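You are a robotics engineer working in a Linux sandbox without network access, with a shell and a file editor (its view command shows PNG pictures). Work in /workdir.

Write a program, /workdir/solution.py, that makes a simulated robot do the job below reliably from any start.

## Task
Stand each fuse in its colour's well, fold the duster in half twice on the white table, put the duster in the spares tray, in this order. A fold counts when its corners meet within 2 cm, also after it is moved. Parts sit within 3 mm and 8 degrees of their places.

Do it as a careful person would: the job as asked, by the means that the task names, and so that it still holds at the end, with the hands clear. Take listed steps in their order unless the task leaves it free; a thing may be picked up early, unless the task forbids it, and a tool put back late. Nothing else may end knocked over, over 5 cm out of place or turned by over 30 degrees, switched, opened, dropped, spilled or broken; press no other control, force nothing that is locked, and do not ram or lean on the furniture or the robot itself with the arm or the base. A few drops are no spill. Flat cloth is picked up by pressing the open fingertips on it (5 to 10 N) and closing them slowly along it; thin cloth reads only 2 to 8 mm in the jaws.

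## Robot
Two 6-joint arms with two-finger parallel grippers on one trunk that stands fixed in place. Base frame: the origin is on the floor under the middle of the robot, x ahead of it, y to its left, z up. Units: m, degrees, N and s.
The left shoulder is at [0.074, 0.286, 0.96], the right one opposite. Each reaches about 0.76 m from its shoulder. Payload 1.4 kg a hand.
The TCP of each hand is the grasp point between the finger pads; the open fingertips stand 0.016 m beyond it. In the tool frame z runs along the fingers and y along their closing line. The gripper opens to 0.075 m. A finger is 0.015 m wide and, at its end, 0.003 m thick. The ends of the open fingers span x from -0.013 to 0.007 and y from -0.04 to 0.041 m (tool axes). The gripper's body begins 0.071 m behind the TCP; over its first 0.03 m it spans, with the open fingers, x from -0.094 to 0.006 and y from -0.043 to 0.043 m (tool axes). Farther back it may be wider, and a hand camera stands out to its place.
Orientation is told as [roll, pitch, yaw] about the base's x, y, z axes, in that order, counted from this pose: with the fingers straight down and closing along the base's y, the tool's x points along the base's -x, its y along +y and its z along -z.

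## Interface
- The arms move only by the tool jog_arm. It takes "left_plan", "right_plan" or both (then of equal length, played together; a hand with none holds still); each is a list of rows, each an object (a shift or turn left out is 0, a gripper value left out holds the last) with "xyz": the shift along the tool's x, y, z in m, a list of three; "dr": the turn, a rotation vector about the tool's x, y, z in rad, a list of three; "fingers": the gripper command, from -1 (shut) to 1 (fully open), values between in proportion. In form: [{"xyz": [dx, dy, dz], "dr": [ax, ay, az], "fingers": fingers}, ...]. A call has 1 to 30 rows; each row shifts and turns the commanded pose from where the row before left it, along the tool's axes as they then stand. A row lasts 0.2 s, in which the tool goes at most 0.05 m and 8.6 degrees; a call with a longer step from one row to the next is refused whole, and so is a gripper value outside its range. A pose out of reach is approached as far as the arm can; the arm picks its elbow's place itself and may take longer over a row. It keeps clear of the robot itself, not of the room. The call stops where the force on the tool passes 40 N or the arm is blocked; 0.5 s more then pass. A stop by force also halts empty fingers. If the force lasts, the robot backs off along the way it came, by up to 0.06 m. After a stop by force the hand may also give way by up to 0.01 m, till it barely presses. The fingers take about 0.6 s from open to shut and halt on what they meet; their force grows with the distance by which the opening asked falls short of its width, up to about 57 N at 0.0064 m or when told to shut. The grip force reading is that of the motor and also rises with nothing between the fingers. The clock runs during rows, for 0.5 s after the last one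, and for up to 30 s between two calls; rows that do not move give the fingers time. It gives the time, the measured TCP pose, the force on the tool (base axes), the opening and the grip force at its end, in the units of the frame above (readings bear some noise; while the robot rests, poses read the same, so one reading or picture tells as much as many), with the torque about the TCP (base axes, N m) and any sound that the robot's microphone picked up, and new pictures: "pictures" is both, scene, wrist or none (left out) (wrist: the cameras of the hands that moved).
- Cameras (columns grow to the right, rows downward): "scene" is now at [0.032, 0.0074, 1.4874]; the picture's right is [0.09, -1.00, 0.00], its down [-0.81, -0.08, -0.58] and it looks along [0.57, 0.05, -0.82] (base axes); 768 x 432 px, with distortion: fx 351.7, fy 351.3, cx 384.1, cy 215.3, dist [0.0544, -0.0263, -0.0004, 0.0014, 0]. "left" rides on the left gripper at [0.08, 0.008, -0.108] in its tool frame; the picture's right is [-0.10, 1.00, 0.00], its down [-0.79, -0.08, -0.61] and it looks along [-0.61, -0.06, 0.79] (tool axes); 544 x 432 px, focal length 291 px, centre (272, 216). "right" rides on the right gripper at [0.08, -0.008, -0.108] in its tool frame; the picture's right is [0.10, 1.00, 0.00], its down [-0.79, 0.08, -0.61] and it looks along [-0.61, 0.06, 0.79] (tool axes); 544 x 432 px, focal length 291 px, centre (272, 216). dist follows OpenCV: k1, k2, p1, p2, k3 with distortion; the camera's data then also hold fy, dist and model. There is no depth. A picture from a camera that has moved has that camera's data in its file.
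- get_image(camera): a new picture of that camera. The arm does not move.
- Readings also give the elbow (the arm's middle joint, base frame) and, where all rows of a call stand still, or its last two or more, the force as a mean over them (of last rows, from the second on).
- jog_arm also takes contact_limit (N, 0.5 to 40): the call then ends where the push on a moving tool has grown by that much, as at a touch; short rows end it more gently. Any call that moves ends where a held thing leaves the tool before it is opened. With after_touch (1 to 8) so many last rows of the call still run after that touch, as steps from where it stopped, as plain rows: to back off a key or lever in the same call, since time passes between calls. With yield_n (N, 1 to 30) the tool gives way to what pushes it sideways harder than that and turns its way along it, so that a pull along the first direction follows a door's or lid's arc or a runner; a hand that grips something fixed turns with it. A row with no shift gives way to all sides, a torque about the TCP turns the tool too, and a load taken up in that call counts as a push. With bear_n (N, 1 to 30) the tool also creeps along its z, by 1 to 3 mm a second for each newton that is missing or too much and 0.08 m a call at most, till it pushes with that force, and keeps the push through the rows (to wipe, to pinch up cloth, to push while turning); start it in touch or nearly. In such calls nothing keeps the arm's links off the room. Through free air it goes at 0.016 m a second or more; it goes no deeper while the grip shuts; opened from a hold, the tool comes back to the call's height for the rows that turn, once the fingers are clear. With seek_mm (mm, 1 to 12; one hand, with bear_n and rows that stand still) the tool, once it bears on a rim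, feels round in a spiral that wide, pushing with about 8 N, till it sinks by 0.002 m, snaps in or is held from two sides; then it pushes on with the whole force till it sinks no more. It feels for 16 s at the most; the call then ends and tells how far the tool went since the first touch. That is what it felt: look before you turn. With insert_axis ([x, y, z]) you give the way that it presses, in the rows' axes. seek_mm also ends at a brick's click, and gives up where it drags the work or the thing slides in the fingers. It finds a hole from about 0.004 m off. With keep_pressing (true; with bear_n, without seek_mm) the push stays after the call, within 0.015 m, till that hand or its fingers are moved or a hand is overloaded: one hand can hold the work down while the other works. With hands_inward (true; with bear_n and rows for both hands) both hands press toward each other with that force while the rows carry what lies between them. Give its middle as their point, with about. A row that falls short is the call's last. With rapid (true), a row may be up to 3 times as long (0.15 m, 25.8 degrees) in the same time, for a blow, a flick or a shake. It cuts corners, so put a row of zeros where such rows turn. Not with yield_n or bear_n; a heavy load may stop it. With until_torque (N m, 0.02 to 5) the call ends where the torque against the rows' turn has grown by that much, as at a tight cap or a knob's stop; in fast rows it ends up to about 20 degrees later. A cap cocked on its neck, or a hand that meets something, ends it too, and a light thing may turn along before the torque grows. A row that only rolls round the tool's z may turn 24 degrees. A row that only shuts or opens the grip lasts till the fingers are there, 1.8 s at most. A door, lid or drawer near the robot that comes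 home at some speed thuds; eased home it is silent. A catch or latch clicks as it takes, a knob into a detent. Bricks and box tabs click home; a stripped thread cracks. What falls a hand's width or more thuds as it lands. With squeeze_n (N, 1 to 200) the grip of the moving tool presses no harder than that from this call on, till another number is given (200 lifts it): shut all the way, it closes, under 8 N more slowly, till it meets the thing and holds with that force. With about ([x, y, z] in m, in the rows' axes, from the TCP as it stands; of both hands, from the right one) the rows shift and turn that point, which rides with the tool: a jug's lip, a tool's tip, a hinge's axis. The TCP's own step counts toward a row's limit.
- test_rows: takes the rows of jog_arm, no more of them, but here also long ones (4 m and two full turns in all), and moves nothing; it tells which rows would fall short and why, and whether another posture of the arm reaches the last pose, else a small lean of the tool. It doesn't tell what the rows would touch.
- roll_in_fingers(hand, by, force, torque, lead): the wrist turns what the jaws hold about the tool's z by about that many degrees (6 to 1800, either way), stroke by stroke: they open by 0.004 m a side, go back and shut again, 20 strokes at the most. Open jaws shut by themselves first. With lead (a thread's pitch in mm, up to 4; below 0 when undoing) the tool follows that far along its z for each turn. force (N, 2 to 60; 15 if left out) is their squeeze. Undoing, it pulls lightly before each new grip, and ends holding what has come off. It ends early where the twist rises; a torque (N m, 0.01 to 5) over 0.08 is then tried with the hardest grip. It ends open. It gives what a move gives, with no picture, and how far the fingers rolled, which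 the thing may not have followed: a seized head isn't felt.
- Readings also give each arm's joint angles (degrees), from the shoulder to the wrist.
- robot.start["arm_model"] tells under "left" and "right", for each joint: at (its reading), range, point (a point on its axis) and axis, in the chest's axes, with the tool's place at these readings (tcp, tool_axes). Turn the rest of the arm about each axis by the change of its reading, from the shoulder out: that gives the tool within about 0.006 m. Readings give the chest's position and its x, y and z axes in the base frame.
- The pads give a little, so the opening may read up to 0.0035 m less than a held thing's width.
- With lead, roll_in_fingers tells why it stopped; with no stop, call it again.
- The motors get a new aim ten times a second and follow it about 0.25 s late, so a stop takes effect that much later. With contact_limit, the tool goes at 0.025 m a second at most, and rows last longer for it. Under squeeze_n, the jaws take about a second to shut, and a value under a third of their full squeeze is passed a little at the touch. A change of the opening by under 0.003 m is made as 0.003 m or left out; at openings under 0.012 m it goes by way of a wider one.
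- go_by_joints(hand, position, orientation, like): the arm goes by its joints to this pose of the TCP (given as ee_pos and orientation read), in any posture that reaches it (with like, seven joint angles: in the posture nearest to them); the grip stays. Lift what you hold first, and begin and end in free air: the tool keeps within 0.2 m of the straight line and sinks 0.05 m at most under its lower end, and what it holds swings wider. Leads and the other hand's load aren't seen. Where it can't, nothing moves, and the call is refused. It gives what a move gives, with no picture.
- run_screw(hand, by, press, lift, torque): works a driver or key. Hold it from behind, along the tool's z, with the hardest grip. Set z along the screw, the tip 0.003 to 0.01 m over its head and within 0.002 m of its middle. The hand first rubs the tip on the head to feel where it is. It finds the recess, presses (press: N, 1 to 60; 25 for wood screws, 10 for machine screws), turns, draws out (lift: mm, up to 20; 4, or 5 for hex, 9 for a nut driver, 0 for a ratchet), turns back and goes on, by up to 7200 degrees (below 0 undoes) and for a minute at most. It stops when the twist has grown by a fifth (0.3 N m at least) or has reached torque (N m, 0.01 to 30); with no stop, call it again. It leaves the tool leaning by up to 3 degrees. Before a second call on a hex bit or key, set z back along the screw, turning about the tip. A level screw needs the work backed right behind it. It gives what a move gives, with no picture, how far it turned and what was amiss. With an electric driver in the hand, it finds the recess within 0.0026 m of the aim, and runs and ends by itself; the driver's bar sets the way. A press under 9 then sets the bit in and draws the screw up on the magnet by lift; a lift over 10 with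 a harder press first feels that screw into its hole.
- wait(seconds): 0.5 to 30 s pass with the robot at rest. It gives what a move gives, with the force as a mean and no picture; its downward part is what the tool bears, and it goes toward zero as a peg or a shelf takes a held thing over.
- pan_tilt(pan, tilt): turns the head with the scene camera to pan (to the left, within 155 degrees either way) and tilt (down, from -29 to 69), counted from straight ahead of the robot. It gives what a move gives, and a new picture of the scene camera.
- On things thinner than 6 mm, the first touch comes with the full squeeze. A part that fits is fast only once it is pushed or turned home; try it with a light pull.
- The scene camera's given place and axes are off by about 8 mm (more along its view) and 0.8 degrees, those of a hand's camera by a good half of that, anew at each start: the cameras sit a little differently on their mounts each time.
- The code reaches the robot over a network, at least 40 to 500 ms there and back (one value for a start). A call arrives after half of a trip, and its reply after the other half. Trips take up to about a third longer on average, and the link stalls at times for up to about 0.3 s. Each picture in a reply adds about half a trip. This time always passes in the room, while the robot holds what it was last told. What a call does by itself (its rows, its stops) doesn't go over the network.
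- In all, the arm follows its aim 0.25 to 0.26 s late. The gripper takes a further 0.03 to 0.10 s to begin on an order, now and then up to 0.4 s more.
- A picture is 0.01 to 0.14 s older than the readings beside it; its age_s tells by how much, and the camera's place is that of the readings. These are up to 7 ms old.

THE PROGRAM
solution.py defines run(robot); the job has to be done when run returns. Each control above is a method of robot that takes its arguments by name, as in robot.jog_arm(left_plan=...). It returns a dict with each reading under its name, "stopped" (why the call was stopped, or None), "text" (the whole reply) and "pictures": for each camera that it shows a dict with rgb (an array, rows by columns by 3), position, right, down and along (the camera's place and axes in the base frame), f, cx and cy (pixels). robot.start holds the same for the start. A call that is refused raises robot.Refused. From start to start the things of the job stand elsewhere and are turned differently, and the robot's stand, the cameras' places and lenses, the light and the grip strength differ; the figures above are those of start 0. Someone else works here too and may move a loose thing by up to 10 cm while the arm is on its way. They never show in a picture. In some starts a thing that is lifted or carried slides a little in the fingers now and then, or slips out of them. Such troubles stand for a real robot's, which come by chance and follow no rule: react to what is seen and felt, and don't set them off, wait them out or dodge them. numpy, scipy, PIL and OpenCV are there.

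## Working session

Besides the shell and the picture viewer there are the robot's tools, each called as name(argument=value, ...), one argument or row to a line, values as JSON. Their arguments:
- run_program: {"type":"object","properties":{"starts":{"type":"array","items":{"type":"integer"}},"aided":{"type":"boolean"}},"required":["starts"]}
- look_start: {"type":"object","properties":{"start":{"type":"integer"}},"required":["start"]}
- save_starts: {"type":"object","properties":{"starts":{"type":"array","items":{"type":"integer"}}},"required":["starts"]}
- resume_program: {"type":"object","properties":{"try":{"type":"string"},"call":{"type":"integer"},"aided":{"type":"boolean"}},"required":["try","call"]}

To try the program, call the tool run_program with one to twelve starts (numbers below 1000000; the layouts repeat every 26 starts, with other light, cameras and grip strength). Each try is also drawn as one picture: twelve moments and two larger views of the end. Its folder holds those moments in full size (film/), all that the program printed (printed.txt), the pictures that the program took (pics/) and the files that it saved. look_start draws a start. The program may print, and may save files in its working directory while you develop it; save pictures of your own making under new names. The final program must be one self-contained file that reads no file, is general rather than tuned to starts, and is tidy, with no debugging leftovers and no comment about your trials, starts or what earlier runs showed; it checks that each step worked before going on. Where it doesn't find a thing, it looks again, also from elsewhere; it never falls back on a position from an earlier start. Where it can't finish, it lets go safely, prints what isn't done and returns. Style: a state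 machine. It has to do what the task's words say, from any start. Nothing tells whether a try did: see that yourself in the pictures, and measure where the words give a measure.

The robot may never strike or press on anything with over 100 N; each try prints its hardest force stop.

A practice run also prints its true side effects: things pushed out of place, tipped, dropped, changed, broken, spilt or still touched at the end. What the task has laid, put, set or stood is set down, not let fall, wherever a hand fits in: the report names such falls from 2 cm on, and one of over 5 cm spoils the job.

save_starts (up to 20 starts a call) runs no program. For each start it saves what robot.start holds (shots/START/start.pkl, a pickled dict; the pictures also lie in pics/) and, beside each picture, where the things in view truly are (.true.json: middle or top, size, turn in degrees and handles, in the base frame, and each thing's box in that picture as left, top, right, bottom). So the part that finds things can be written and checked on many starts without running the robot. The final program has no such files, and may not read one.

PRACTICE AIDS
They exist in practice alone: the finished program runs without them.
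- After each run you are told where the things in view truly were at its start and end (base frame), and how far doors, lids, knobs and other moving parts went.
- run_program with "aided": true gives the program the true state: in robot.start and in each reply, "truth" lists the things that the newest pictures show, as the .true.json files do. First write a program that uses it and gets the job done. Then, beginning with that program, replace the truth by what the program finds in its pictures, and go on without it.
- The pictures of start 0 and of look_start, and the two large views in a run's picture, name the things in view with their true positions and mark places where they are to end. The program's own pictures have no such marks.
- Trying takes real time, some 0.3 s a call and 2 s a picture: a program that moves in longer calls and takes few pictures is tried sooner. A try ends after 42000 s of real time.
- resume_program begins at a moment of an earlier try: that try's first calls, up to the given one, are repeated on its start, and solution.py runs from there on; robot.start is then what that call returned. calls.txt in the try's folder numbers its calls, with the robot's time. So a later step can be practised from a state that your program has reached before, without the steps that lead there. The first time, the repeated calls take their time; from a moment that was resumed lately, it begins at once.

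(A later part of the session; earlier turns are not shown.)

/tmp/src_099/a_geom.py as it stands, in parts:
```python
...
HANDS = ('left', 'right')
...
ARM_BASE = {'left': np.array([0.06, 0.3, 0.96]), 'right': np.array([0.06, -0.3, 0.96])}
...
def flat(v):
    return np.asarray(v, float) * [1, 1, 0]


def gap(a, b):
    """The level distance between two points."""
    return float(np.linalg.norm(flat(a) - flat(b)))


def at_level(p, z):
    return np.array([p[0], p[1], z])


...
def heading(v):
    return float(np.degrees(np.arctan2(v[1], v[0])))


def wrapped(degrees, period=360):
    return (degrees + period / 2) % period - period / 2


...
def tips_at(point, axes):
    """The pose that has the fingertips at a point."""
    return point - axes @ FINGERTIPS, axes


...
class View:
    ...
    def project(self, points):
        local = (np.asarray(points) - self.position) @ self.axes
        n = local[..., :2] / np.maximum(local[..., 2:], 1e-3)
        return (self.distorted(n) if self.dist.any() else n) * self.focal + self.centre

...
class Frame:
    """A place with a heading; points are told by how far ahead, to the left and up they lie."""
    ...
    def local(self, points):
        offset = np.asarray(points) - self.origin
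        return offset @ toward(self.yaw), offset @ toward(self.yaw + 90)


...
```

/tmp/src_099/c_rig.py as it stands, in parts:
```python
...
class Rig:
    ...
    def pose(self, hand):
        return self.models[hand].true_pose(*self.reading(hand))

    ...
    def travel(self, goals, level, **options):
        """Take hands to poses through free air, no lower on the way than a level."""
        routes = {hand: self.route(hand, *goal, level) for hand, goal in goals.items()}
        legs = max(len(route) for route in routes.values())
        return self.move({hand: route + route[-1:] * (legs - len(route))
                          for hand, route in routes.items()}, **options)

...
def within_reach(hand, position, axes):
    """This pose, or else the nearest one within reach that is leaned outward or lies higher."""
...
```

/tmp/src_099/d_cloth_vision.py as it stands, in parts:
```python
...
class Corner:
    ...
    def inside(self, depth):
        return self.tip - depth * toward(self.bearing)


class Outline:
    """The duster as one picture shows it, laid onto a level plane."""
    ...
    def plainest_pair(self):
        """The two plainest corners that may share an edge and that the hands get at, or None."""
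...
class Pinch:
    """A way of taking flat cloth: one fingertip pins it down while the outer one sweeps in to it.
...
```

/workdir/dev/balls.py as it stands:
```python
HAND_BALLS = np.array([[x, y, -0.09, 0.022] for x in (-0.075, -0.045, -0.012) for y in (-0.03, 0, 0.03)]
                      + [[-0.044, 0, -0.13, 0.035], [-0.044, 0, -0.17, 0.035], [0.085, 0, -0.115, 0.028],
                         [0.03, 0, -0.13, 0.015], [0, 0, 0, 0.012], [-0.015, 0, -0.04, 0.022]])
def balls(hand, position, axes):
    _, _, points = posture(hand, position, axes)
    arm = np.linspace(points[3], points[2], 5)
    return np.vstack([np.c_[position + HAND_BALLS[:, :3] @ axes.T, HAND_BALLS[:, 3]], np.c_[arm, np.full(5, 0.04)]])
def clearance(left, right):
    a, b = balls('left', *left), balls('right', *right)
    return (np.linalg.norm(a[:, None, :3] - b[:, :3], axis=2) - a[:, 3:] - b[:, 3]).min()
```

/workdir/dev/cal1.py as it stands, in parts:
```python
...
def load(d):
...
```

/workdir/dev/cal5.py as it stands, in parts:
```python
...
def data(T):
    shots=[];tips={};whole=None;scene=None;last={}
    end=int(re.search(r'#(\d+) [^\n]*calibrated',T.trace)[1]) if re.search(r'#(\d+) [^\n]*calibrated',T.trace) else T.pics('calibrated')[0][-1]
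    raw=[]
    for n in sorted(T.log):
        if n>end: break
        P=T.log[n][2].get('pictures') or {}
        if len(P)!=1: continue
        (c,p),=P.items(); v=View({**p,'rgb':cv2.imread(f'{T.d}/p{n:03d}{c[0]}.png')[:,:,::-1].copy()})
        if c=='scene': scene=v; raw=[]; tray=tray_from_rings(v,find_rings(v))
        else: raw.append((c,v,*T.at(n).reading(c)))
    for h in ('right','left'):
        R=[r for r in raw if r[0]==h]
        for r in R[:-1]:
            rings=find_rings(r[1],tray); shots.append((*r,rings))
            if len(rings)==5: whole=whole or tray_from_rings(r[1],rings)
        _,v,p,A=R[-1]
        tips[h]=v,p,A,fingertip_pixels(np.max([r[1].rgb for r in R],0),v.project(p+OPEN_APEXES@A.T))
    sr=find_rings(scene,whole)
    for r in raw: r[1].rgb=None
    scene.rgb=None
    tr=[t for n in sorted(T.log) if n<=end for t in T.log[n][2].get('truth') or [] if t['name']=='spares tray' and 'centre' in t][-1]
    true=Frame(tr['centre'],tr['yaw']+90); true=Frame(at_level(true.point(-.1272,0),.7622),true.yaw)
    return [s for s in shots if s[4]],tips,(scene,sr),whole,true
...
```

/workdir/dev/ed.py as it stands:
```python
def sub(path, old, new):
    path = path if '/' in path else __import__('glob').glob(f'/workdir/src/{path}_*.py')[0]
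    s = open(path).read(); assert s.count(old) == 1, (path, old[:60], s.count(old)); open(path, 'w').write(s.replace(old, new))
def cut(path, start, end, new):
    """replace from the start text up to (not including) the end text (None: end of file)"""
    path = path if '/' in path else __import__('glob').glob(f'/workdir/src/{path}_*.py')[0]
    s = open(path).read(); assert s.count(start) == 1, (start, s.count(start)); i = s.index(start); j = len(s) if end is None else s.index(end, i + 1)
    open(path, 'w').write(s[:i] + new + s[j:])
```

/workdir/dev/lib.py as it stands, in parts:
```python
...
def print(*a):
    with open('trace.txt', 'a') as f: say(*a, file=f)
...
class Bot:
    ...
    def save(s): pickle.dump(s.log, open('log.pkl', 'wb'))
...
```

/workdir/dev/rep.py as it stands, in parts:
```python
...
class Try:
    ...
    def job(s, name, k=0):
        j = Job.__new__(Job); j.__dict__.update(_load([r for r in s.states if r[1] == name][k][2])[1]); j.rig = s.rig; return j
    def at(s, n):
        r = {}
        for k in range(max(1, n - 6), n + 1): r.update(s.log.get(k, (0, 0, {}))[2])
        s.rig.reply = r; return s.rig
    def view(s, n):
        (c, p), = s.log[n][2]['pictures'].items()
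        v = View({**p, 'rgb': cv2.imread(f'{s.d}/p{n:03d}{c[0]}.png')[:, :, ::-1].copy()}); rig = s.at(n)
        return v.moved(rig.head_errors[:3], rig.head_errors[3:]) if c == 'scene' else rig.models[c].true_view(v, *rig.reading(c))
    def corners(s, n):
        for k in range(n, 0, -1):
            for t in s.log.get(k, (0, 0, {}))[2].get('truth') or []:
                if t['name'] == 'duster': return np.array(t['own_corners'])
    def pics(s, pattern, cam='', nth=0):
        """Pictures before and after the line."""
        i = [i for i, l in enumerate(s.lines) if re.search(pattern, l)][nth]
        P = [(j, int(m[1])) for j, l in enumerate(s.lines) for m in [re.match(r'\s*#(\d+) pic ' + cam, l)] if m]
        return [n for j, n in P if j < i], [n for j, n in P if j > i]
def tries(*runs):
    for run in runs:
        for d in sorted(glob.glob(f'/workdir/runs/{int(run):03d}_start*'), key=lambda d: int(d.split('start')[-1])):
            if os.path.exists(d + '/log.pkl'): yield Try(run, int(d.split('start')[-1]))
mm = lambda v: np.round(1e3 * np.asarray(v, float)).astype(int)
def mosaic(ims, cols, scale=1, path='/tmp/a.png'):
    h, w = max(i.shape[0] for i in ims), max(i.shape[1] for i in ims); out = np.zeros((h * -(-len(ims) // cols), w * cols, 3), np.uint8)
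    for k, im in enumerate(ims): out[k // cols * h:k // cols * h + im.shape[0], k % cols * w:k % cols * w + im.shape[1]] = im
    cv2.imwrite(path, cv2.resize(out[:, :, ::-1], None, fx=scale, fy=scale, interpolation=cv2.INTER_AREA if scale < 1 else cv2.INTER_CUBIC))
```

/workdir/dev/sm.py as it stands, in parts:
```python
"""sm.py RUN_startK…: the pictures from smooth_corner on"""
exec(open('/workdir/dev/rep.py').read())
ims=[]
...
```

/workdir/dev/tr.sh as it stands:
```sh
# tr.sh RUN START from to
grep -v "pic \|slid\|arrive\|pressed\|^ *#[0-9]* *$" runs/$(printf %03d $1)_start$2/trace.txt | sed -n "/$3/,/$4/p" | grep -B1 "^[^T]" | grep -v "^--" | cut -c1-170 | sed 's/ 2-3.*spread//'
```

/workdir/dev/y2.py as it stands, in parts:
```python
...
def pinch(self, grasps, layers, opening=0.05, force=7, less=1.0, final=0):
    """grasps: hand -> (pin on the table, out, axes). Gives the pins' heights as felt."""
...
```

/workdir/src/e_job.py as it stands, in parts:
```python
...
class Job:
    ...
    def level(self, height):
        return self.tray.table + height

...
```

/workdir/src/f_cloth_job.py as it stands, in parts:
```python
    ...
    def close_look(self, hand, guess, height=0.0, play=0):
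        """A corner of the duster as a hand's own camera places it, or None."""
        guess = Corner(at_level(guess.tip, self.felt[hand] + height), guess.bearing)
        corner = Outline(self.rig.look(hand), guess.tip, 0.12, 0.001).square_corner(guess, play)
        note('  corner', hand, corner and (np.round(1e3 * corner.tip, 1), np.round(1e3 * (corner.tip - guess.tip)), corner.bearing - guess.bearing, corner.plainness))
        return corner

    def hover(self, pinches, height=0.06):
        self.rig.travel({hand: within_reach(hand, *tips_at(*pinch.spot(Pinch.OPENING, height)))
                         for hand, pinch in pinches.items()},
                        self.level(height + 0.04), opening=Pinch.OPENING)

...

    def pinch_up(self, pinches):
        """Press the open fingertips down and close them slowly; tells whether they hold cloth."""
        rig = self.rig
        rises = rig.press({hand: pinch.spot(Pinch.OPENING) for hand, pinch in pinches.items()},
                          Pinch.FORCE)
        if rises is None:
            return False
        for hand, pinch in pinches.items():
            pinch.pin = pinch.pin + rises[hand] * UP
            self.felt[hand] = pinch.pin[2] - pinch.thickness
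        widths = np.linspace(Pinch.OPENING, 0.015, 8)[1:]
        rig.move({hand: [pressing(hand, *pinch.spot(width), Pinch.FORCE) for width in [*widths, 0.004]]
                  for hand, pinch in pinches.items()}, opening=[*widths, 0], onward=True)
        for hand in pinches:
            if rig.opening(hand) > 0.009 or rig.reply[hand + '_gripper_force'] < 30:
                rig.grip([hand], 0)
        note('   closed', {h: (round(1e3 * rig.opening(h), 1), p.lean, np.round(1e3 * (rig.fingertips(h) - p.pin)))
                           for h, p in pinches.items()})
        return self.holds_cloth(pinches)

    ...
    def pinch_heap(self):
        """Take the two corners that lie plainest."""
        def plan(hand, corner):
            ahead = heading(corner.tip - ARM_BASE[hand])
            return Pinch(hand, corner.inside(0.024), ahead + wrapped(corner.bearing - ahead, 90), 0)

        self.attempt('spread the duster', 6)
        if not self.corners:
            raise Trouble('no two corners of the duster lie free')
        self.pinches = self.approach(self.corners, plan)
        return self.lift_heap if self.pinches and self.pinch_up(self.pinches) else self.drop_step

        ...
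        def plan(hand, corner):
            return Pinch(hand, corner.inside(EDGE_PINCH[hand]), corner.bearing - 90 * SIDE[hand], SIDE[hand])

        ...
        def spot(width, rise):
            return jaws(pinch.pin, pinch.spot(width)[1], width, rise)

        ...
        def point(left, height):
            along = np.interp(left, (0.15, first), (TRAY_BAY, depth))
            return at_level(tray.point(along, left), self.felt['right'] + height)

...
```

View /tmp/a.png

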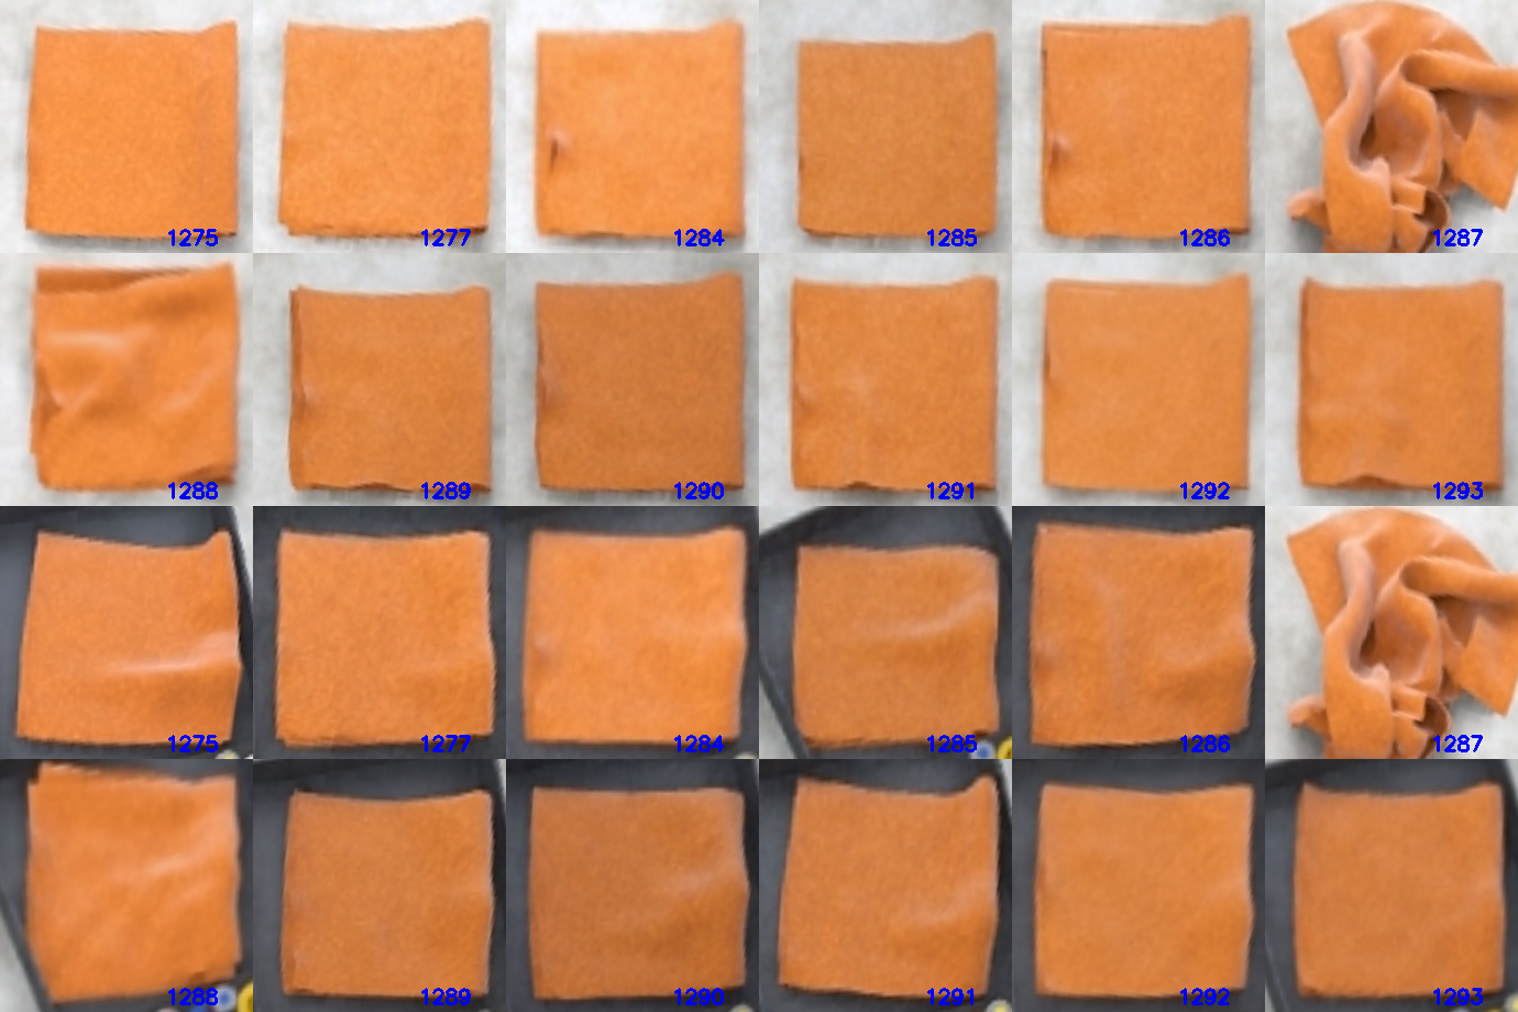

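```bash
cd /workdir && cp -r src /tmp/src_116; sh dev/tr.sh 116 1287 choose_places zzz | cut -c1-200 | head -40; sh dev/tr.sh 116 1288 pinch_edge place_strip | cut -c1-200 | head -40;  sh dev/tr.sh 82 1202 lay_half place_strip | cut -c1-200 | head -60
cat > /tmp/v.py <<'EOF'
exec(open('/workdir/dev/rep.py').read())
ims=[]
def add(T,ns):
    for n in ns:
        c=list(T.log[n][2]['pictures'])[0]
        im=cv2.imread(f'{T.d}/p{n:03d}{c[0]}.png')[:,:,::-1].copy()
        if c=='scene': im=cv2.resize(im[70:286,180:452],None,fx=2,fy=2,interpolation=cv2.INTER_CUBIC)
        cv2.putText(im,f'{T.start} {n}{c[0]}',(5,25),0,0.8,(0,0,255),2); ims.append(im)
T=Try(116,1287); b,a=T.pics('pinch_heap$'); add(T,b[-1:]+a[:2])
T=Try(116,1288); b,a=T.pics('fold_back$'); add(T,a[:9])
mosaic(ims,4,0.7)
EOF
python /tmp/v.py
```

```text
#129 t=277 choose_places
bench [0.3 0.18 0.7361] 2 [0.385 0.08 0.7361]
#129 t=277 survey_duster
TRUTH [[367 283 1] [368 153 28] [435 103 1] [528 339 1]] top 78 | 0-3 [-163 -50 0] 1-2 [-65 52 27] 254
survey [0.4144 0.1133 0.7361] 17.74 size 0.2042 0.1762 1.088
#130 t=277 pinch_heap
  corner left ([515 349.3 736.1], [-17 -11 0], 0, 0.7433)
  corner right None
#133 t=286 drop_step
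#135 t=291 survey_duster
survey [0.4149 0.1134 0.7361] 17.74 size 0.2033 0.1765 1.091
#138 t=299 pinch_heap
  corner left ([514.9 349.1 736.1], [-17 -11 0], 0, 0.747)
  corner right None
#141 t=306 drop_step
#143 t=311 survey_duster
survey [0.4149 0.1134 0.7361] 17.74 size 0.2037 0.1766 1.087
#146 t=320 pinch_heap
  corner left ([514.8 349.2 736.1], [-17 -11 0], 0, 0.7444)
  corner right None
#149 t=326 drop_step
#151 t=331 survey_duster
survey [0.4146 0.1133 0.7361] 17.74 size 0.2042 0.1762 1.087
#154 t=340 pinch_heap
#155 t=319 pinch_edge
  corner left ([287.2 371.6 730.8], [-12 -8 0], 3, 0.9717)
  corner right ([354.4 8.9 739.9], [-9 -8 0], 9, 0.8505)
TRUTH [[339 355 18] [387 19 15] [665 5 9] [676 368 1]] top 32 | 0-3 [-337 -1 17] 1-2 [-277 24 6] 478
   closed {left: (1.8, 0, [-10 7 -0]), right: (1.8, 0, [-5 -6 0])}
#164 t=338 lift_edge
TRUTH [[353 344 175] [355 13 161] [636 24 5] [605 382 1]] top 175 | 0-3 [-253 -29 174] 1-2 [-281 -1 156] 474
#166 t=342 lay_half
TRUTH [[583 340 133] [588 5 127] [336 -8 1] [353 356 14]] top 133 | 0-3 [229 -24 119] 1-2 [252 4 126] 447
taut 338 (1.8, 1.5)
#170 t=353 fold_back
laid [0.3342 0.1852 0.7388] -1.189 0.3616 0.003815
TRUTH [[442 334 82] [382 -6 94] [310 -6 1] [372 352 14]] top 94 | 0-3 [69 -20 68] 1-2 [72 -3 93] 374
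  corner left ([340 371.2 737.1], [-9 2 0], 0, 0.6675)
  corner right ([298.2 -0.8 740.1], [-21 -2 0], 0, 0.7595)
TRUTH [[400 337 40] [334 -3 39] [306 -6 1] [372 352 14]] top 40 | 0-3 [27 -16 26] 1-2 [28 2 38] 364
   aimed {left: [369.5 337.3 757.9], right: [314.4 7.2 765.2]} 
#178 t=366 check_crease
   crease left 0.1765
   crease scene 0.1799
TRUTH [[340 354 9] [308 -10 11] [306 -6 1] [366 359 11]] top 19 | 0-3 [-26 -4 -2] 1-2 [2 -4 10] 374
#182 t=370 survey_duster
survey [0.2981 -0.0017 0.7388] -5.657 size 0.195 0.3832 1.008
#185 t=378 place_strip
#62 t=128 lay_half
TRUTH [[580 352 133] [577 11 130] [336 35 1] [390 400 1]] top 133 | 0-3 [188 -55 132] 1-2 [240 -32 129] 450
taut 344 (1.4, 1.8)
#66 t=139 fold_back
laid [0.3702 0.2242 0.7428] -8.728 0.3657 0.004583
TRUTH [[490 361 88] [385 33 87] [329 36 1] [398 399 1]] top 88 | 0-3 [91 -41 87] 1-2 [56 -5 86] 376
  corner left ([385.1 417.6 741], [-24 13 0], 0, 0.46)
TRUTH [[489 361 88] [385 33 87] [329 36 1] [398 399 1]] top 88 | 0-3 [90 -41 87] 1-2 [56 -5 86] 376
  corner right ([325 44.1 740.1], [-6 1 0], 0, 0.6069)
TRUTH [[425 379 43] [349 41 36] [329 36 1] [398 399 1]] top 43 | 0-3 [26 -21 42] 1-2 [20 4 35] 369
   aimed {left: [404.7 382.9 763.6], right: [343.5 49.8 765.3]} 
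#74 t=150 check_crease
   crease left 0.1666
   crease scene 0.1725
#76 t=150 lay_half
TRUTH [[580 355 129] [572 7 122] [295 -8 1] [303 364 1]] top 129 | 0-3 [277 -19 128] 1-2 [277 5 121] 479
taut 347 (1.4, 1.8)
#80 t=163 fold_back
laid [0.3057 0.1845 0.7428] -1.174 0.3661 0.00654
TRUTH [[405 340 88] [344 -3 89] [274 -8 1] [321 362 1]] top 89 | 0-3 [83 -25 87] 1-2 [70 3 88] 382
  corner left ([306.5 376.4 741], [-14 7 0], 0, 0.6658)
  corner right ([271.3 -1.6 740.1], [-19 -2 0], 0, 0.6638)
TRUTH [[348 346 41] [293 -1 33] [271 -8 1] [321 361 1]] top 41 | 0-3 [26 -16 40] 1-2 [22 6 32] 372
   aimed {left: [329 347.2 763.1], right: [289.6 4.4 763.5]} 
#88 t=174 check_crease
   crease left 0.1708
   crease scene 0.1832
TRUTH [[297 352 6] [276 -13 11] [271 -8 1] [321 362 1]] top 19 | 0-3 [-24 -9 5] 1-2 [5 -5 10] 378
#92 t=178 survey_duster
survey [0.2783 -0.008 0.7428] -4.399 size 0.1922 0.3792 0.9991
#95 t=185 place_strip
```

View /tmp/a.png

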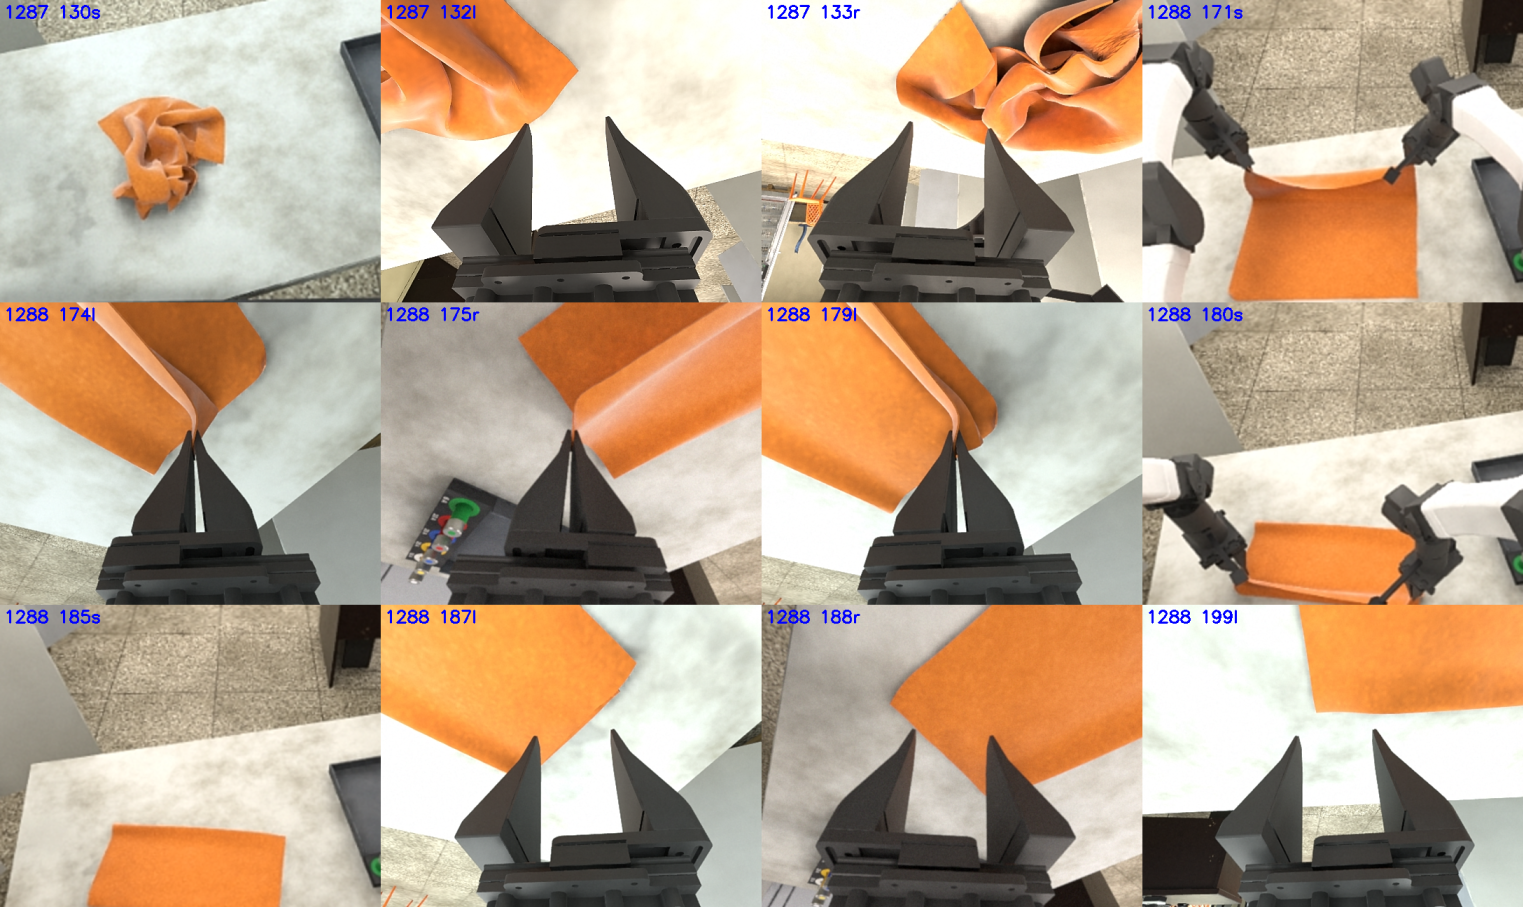

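```bash
cd /workdir && cat > dev/f29.py <<'EOF'
"""heap corners as the head sees them"""
exec(open('/workdir/dev/rep.py').read())
rows=[]
for T in tries(*sys.argv[1:]):
    try:
        b,a=T.pics('pinch_heap$','scene'); j=T.job('pinch_heap'); n=b[-1]
    except Exception as e: continue
    o=Outline(T.view(n), j.bench.point(0.2,-0.1),0.6); C=T.corners(n); cs=o.corners()
    lab=lambda c:(lambda d:str(d.argmin()) if d.min()<0.03 else 'x')(np.linalg.norm(flat(C-c.tip),axis=1))
    pl={}
    for c in cs: pl.setdefault(lab(c),c.plainness)
    p=o.plainest_pair()
    rows.append([pl.get(k,0) for k in '23x0'])
    if ''.join(lab(p[h]) for h in HANDS)!='32' or pl.get('x',0)>0.6*pl.get('2',0): print(T.run,T.start,''.join(lab(p[h]) for h in HANDS),[(lab(c),round(c.plainness,2)) for c in cs[:4]])
print(len(rows)); print(np.percentile(rows,[0,5,50,95,100],axis=0).round(2))
EOF
python dev/f29.py 73 74 75 76 77 79 80 81 82 83 99 116
cat > dev/f30.py <<'EOF'
"""free corners at fold_back"""
exec(open('/workdir/dev/rep.py').read())
R=[]
for T in tries(*sys.argv[1:]):
    try:
        K=[i for i,r in enumerate(T.states) if r[1]=='fold_back']; k=len(K)-1; j=T.job('fold_back',k)
        i=[i for i,l in enumerate(T.lines) if l.endswith('fold_back')][-1]
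        m=[re.match(r'  corner left \(\[(.*?)\].*, ([\d.]+)\)',l) for l in T.lines[i:] if l.startswith('  corner left (')][0]
        b,a=T.pics('fold_back$','left',-1); n=a[0]; tip=np.array(m[1].split(),float)/1e3
        o=Outline(T.view(n),tip,0.12,0.001); miss=np.linalg.norm(flat(o.edge-tip),axis=1).min()
        C=T.corners(n); yaw=heading(C[3]-C[2])-90
        n2=int([r for r in T.states if r[1]=='place_strip'][0][0]); C2=T.corners(n2); C3=T.corners(max(T.log))
        ns=int([r for r in T.states if r[1]=='pinch_edge'][0][0]); C1=T.corners(ns)
        jaw=re.search(r'closed \{left: \(([\d.]+)',T.trace)[1]
        R.append((mm(miss),T.run,T.start,'true-fit',mm(Frame(tip,yaw).local(C[3])),'z',mm(C[3][2]-.74),'plain',m[2][:4],'d03',mm(Frame(C2[3],yaw).local(C2[0])),mm(C2[3][2]-.74),'end',mm(np.linalg.norm(C3[0]-C3[3])),'spread z',mm(C1[3][2]-.74),mm(gap(C1[3],C1[2])),'jaw',jaw,'n',k+1))
    except Exception as e: pass
R.sort(key=lambda r:-r[0]); print(len(R),[int(r[0]) for r in R])
for r in R[:16]: print(*r)
EOF
python dev/f30.py 73 74 75 76 77 79 80 81 82 83 99 116
```

```text
74 843 32 [('3', np.float64(0.84)), ('2', np.float64(0.52)), ('x', np.float64(0.39)), ('x', np.float64(0.13))]
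74 851 x2 [('x', np.float64(0.84)), ('2', np.float64(0.57)), ('x', np.float64(0.15)), ('x', np.float64(0.15))]
75 867 32 [('3', np.float64(0.7)), ('2', np.float64(0.47)), ('x', np.float64(0.36)), ('x', np.float64(0.15))]
76 921 32 [('3', np.float64(0.77)), ('2', np.float64(0.5)), ('x', np.float64(0.33)), ('x', np.float64(0.16))]
76 929 x2 [('x', np.float64(0.82)), ('2', np.float64(0.59)), ('x', np.float64(0.24)), ('x', np.float64(0.15))]
77 981 x2 [('x', np.float64(0.77)), ('2', np.float64(0.56)), ('x', np.float64(0.23)), ('x', np.float64(0.12))]
80 1080 32 [('3', np.float64(0.81)), ('2', np.float64(0.46)), ('x', np.float64(0.29)), ('x', np.float64(0.16))]
80 1103 32 [('3', np.float64(0.72)), ('2', np.float64(0.44)), ('x', np.float64(0.3)), ('x', np.float64(0.18))]
80 1137 x2 [('x', np.float64(0.75)), ('2', np.float64(0.49)), ('x', np.float64(0.15)), ('x', np.float64(0.14))]
81 1063 32 [('3', np.float64(0.7)), ('2', np.float64(0.5)), ('x', np.float64(0.3)), ('x', np.float64(0.16))]
82 1233 32 [('3', np.float64(0.74)), ('2', np.float64(0.45)), ('x', np.float64(0.3)), ('x', np.float64(0.11))]
83 1248 32 [('3', np.float64(0.69)), ('2', np.float64(0.49)), ('x', np.float64(0.3)), ('x', np.float64(0.12))]
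99 1267 x2 [('x', np.float64(0.79)), ('2', np.float64(0.51)), ('x', np.float64(0.21)), ('x', np.float64(0.18))]
99 1270 32 [('3', np.float64(0.71)), ('2', np.float64(0.53)), ('x', np.float64(0.33)), ('x', np.float64(0.13))]
116 1293 x2 [('x', np.float64(0.74)), ('2', np.float64(0.54)), ('x', np.float64(0.28)), ('x', np.float64(0.13))]
131
[[0.4  0.   0.09 0.  ]
 [0.46 0.65 0.11 0.  ]
 [0.56 0.75 0.21 0.  ]
 [0.64 0.82 0.37 0.  ]
 [0.7  0.88 0.84 0.  ]]
129 [12, 12, 12, 11, 11, 9, 9, 8, 8, 8, 8, 8, 7, 7, 7, 7, 7, 7, 7, 7, 7, 7, 6, 6, 6, 6, 6, 6, 6, 6, 6, 6, 6, 6, 6, 6, 6, 6, 6, 6, 6, 6, 6, 6, 6, 6, 6, 6, 5, 5, 5, 5, 5, 5, 5, 5, 5, 5, 5, 5, 5, 5, 5, 5, 5, 5, 5, 5, 5, 5, 5, 5, 5, 5, 5, 5, 5, 5, 5, 5, 5, 5, 5, 5, 4, 4, 4, 4, 4, 4, 4, 4, 4, 4, 4, 4, 4, 4, 4, 4, 4, 4, 4, 4, 4, 4, 4, 4, 4, 4, 4, 4, 4, 4, 4, 4, 3, 3, 3, 3, 3, 3, 3, 2, 2, 2, 2, 1, 0]
12 74 846 true-fit [ 31 -17] z 3 plain 0.42 d03 [7 9] 1 end 5 spread z 12 351 jaw 2.5 n 1
12 80 1098 true-fit [ 29 -19] z 4 plain 0.45 d03 [-9  5] 1 end 3 spread z 12 357 jaw 2.9 n 1
12 81 1144 true-fit [ 23 -15] z 1 plain 0.46 d03 [11 10] 1 end 7 spread z 13 350 jaw 2.8 n 1
11 73 757 true-fit [  3 -11] z 1 plain 0.52 d03 [1 5] 1 end 3 spread z 12 337 jaw 2.8 n 1
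11 99 1266 true-fit [ 26 -16] z 2 plain 0.44 d03 [8 9] 1 end 3 spread z 11 347 jaw 2.6 n 1
9 73 759 true-fit [ 20 -15] z 1 plain 0.55 d03 [16 12] 1 end 11 spread z 8 328 jaw 2.6 n 1
9 83 1252 true-fit [  3 -10] z 1 plain 0.66 d03 [-5  1] 1 end 3 spread z 11 355 jaw 2.4 n 1
8 73 760 true-fit [ 28 -18] z 12 plain 0.59 d03 [-3  3] 11 end 3 spread z 1 357 jaw 2.1 n 1
8 73 794 true-fit [ 31 -14] z 14 plain 0.54 d03 [4 2] 13 end 4 spread z 1 366 jaw 1.9 n 1
8 99 1264 true-fit [14 -3] z 12 plain 0.53 d03 [6 7] 12 end 4 spread z 1 368 jaw 1.8 n 1
8 99 1268 true-fit [ 2 -9] z 13 plain 0.38 d03 [1 4] 12 end 2 spread z 1 349 jaw 2.4 n 1
8 116 1288 true-fit [ 35 -13] z 14 plain 0.66 d03 [-25  -9] 11 end 23 spread z 1 361 jaw 2 n 1
7 75 876 true-fit [ 21 -12] z 1 plain 0.45 d03 [ 8 12] 1 end 7 spread z 5 352 jaw 2.3 n 1
7 76 924 true-fit [ 26 -12] z 12 plain 0.64 d03 [18  0] 12 end 6 spread z 1 371 jaw 1.9 n 1
7 77 965 true-fit [ 2 -8] z 12 plain 0.53 d03 [-3  3] 11 end 2 spread z 1 361 jaw 2.2 n 1
7 80 1067 true-fit [  1 -12] z 13 plain 0.41 d03 [-1  4] 10 end 1 spread z 1 362 jaw 2.2 n 1
```

```bash
cd /workdir; cat > dev/f30.py <<'EOF'
"""free corners at fold_back, by the way the heap was pinched"""
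exec(open('/workdir/dev/rep.py').read())
R=[]
for T in tries(*sys.argv[1:]):
    try:
        if sum(r[1]=='lift_heap' for r in T.states)!=1: continue
        j=T.job('lift_heap'); js=T.job('spread'); row=[int(T.run),T.start]
        for hand,c,o in (('left',3,0),('right',2,1)):
            i=[i for i,l in enumerate(T.lines) if l.endswith('fold_back')][-1]
            m=[re.match(r'  corner \w+ \(\[(.*?)\].*, ([\d.]+)\)',l) for l in T.lines[i:] if l.startswith(f'  corner {hand} (')][0]
            b,a=T.pics('fold_back$',hand,-1); n=a[0]; tip=np.array(m[1].split(),float)/1e3
            C=T.corners(n); yaw=heading(C[3]-C[2])-90
            ns=int([r for r in T.states if r[1]=='pinch_edge'][0][0]); C1=T.corners(ns)
            jaw=float(re.search(r'closed \{.*'+hand+r': \(([\d.]+)',T.trace)[1])
            row+=[round(wrapped(j.pinches[hand].yaw-j.corners[hand].bearing)),round(j.corners[hand].bearing),round(js.yaws[hand]),j.pinches[hand].lean,round(10*jaw),mm(C1[c][2]-.74),*mm(Frame(tip,yaw).local(C[c])),mm(C[c][2]-.74)]
        row+=[mm(gap(C[3],C[2])),sum(r[1]=='fold_back' for r in T.states)]
        R.append(row)
    except Exception as e: pass
R=np.array(R); np.save('/tmp/f30.npy',R); np.set_printoptions(linewidth=200,suppress=True)
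print('rel bearing yaws lean jaw zspread dx dy z | gap n')
for hand,k in (('left',2),('right',11)):
    for rel in np.unique(R[:,k]):
        S=R[R[:,k]==rel]; print(hand,rel,len(S)); print(np.percentile(S[:,list(range(k,k+9))+[20,21]],[0,10,50,90,100],axis=0).round())
EOF
python dev/f30.py 73 74 75 76 77 79 80 81 82 83 99 116; sed -n '/#130 t/,/#133 t/p' runs/116_start1287/trace.txt | cut -c1-220; cat > /tmp/v.py <<'EOF'
exec(open('/workdir/dev/rep.py').read())
R=[]
for T in tries(81,82,83,99,116):
    try: j=T.job('pinch_heap')
    except: continue
    c=j.corners['right']; ahead=heading(c.tip-ARM_BASE['right']); p=Pinch('right',c.inside(0.024),ahead+wrapped(c.bearing-ahead,90),0)
    b,a=T.pics('pinch_heap$','right'); v=T.view(a[0]); C=T.corners(a[0])
    R.append((round(v.project(at_level(C[2],j.tray.table))[1]),T.start,round(ahead),round(p.yaw),p.lean,round(np.degrees(np.arccos(-T.at(a[0]).pose('right')[1][2,2])))))
print(sorted(R)[:14], sorted(R)[-3:])
EOF
python /tmp/v.py
```

```text
rel bearing yaws lean jaw zspread dx dy z | gap n
left -93 11
[[-93.  75. -46.   0.  19.   1.  -8. -16.   1. 361.   1.]
 [-93.  75. -46.   0.  23.   1.  -2. -15.   1. 364.   1.]
 [-93.  81. -46.   0.  25.   3.  12. -10.   3. 366.   1.]
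 [-93.  85. -46.   2.  27.   5.  23.  -2.  13. 370.   3.]
 [-93.  87. -40.  12.  33.   7.  23.   1.  14. 370.   3.]]
left -90 117
[[-90.  72. -43.   0.  18.   1. -19. -19.   1. 356.   1.]
 [-90.  74. -43.   0.  22.   1.  -5. -14.   1. 361.   1.]
 [-90.  81. -43.   0.  24.   4.   4.  -9.   1. 366.   1.]
 [-90.  86. -41.  10.  29.   7.  25.   1.  12. 369.   3.]
 [-90.  87. -35.  30.  46.  13.  35.   8.  19. 373.   4.]]
right -174 22
[[-174. -156.  125.   14.   20.    1.  -10.   -8.    1.  359.    1.]
 [-174. -155.  125.   14.   22.    1.   -5.   -7.    1.  363.    1.]
 [-174. -147.  125.   22.   24.    1.    6.   -3.    1.  367.    1.]
 [-174. -144.  125.   28.   35.    9.   13.    7.    1.  369.    3.]
 [-174. -142.  125.   46.   44.   16.   13.    7.    1.  371.    4.]]
right -171 104
[[-171. -157.  125.   12.   18.    1.  -15.  -11.    1.  356.    1.]
 [-171. -155.  125.   14.   21.    1.   -3.   -7.    1.  361.    1.]
 [-171. -150.  125.   22.   24.    1.    5.   -3.    1.  365.    1.]
 [-171. -144.  125.   38.   38.    9.   14.    5.    1.  370.    3.]
 [-171. -142.  125.   46.   72.   16.   19.    9.    6.  373.    4.]]
right -168 2
[[-168. -149.  125.   24.   19.    5.    4.   -3.    2.  359.    1.]
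 [-168. -149.  125.   25.   20.    5.    5.   -2.    2.  360.    1.]
 [-168. -148.  125.   30.   22.    6.   10.    2.    3.  365.    1.]
 [-168. -148.  125.   35.   24.    7.   14.    5.    4.  370.    1.]
 [-168. -148.  125.   36.   25.    7.   15.    6.    4.  371.    1.]]
#130 t=277 pinch_heap
  #132 pic left
  corner left ([515 349.3 736.1], [-17 -11 0], 0, 0.7433)
  #133 pic right
  corner right None
#133 t=286 drop_step
[(-21, 1167, 41, 26, 48, 50), (-11, 1256, 56, 37, 40, 41), (-8, 1293, 43, 28, 24, 28), (2, 1267, 43, 27, 26, 27), (7, 1166, 52, 36, 34, 35), (11, 1287, 48, 37, 24, 29), (12, 1251, 44, 25, 26, 30), (14, 1249, 44, 27, 24, 28), (18, 1197, 43, 28, 24, 24), (18, 1292, 52, 32, 26, 26), (19, 1170, 47, 33, 38, 43), (20, 1210, 47, 29, 22, 26), (22, 1270, 51, 37, 34, 35), (23, 1248, 48, 32, 38, 39)] [(83, 1061, 45, 23, 14, 14), (84, 1285, 46, 32, 20, 24), (117, 1191, 44, 24, 12, 12)]
```

```bash
cd /workdir && cat > /tmp/e.py <<'EOF'
from ed import *
cut('f', "    def hover(self, pinches", "    def pinch_up(", '''    def hover(self, pinches, height, back=0.0):
        """Take hands over the places of their pinches; a leaning hand may stand back from there."""
        spots = {hand: pinch.spot(Pinch.OPENING, height) for hand, pinch in pinches.items()}
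        self.rig.travel({hand: within_reach(hand, *tips_at(point - back * flat(axes[:, 2]), axes))
                         for hand, (point, axes) in spots.items()},
                        self.level(height + 0.04), opening=Pinch.OPENING)

    def approach(self, corners, plan, height=0.0, back=0.0):
        """See corners from close by, or else from farther off; gives the pinches planned for them."""
        for farther in (0, 0.03):
            self.hover({hand: plan(hand, corner) for hand, corner in corners.items()},
                       0.06 + farther, back + 2 * farther)
            seen = {hand: self.close_look(hand, corner, height, 18) for hand, corner in corners.items()}
            if all(seen.values()):
                return {hand: plan(hand, seen[hand]) for hand in seen}
        return None

''')
sub('f', """        self.pinches = self.approach(self.corners, plan)
        return self.lift_heap""", """        self.pinches = self.approach(self.corners, plan, back=0.08)
        return self.lift_heap""")
sub('f', """            ahead = heading(corner.tip - ARM_BASE[hand])
            return Pinch(""", """            ahead = heading(corner.tip - ARM_BASE[hand])
            if hand == 'left' and self.tries['spread the duster'] == 1:
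                return Pinch(hand, corner.inside(HEAP[0]), corner.bearing + HEAP[1], HEAP[2])
            return Pinch(""")
EOF
PYTHONPATH=dev python /tmp/e.py; cat dev/w1.py; cat > dev/w3.py <<'EOF'
TABLE = [dict(HEAP=(0.026, -10, 0)), dict(HEAP=(0.036, -90, 1))]
EOF
python -c "
import numpy as np; R=np.load('/tmp/f30.npy'); print(np.sort(R[:,8]).astype(int)); print(np.sort(R[:,17]).astype(int))"
python dev/build.py extra=w1,w3 stop=place_strip && V=0 python dev/mock.py 3 c | tail -3
```

```text
def survey_fuses(self): return self.choose_places
Job.survey_fuses = survey_fuses
def pinch_heap(self, old=Job.pinch_heap): return old(self) if self.tries['spread the duster'] < 3 and not self.tries['make the second fold'] else None
Job.pinch_heap = pinch_heap
def place_strip(self, old=Job.place_strip): return old(self) if self.tries['make the second fold'] < 2 else None
Job.place_strip = place_strip
def place_square(self, old=Job.place_square): return old(self) if self.tries['put the duster in the tray'] < 2 and self.tray.clearance(self.duster.origin) > 0 else None
Job.place_square = place_square
TABLE = [dict()]
def drop_step(self, old=Job.drop_step): return old(self) if self.folds < 2 else None
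Job.drop_step = drop_step
[-19 -14 -13 -12  -9  -9  -8  -8  -8  -7  -7  -5  -5  -5  -5  -5  -4  -4
  -4  -3  -3  -2  -1  -1  -1  -1  -1  -1  -1  -1  -1  -1   0   0   0   0
   0   0   0   1   1   1   1   1   1   2   2   2   2   2   2   2   2   3
   3   3   3   3   3   3   3   3   3   4   4   4   5   6   6   9   9  10
  11  11  12  12  14  14  14  14  15  16  16  16  16  16  17  17  17  17
  17  17  18  18  19  19  20  20  21  21  21  21  21  22  22  22  23  23
  23  23  24  24  24  25  25  25  26  26  26  26  26  28  28  29  31  31
  31  35]
[-15 -13 -13 -12 -10 -10 -10  -6  -5  -4  -4  -4  -3  -3  -3  -3  -3  -2
  -2  -2  -1  -1  -1  -1  -1  -1   0   0   0   0   0   0   0   0   0   1
   1   1   1   1   1   1   2   2   2   3   3   3   3   4   4   4   4   4
   4   4   4   4   5   5   5   5   5   5   5   5   6   6   6   6   6   6
   7   7   7   7   7   7   7   7   7   7   8   8   8   8   8   8   8   8
   8   9   9   9  10  10  10  10  10  11  11  11  11  11  11  12  12  13
  13  13  13  13  13  13  13  14  14  14  14  15  15  15  16  17  17  18
  18  19]
2106 lines
Not done: stand the fuses in their wells; fold the duster twice; put the duster in the tray
time 4.1850597858428955
```

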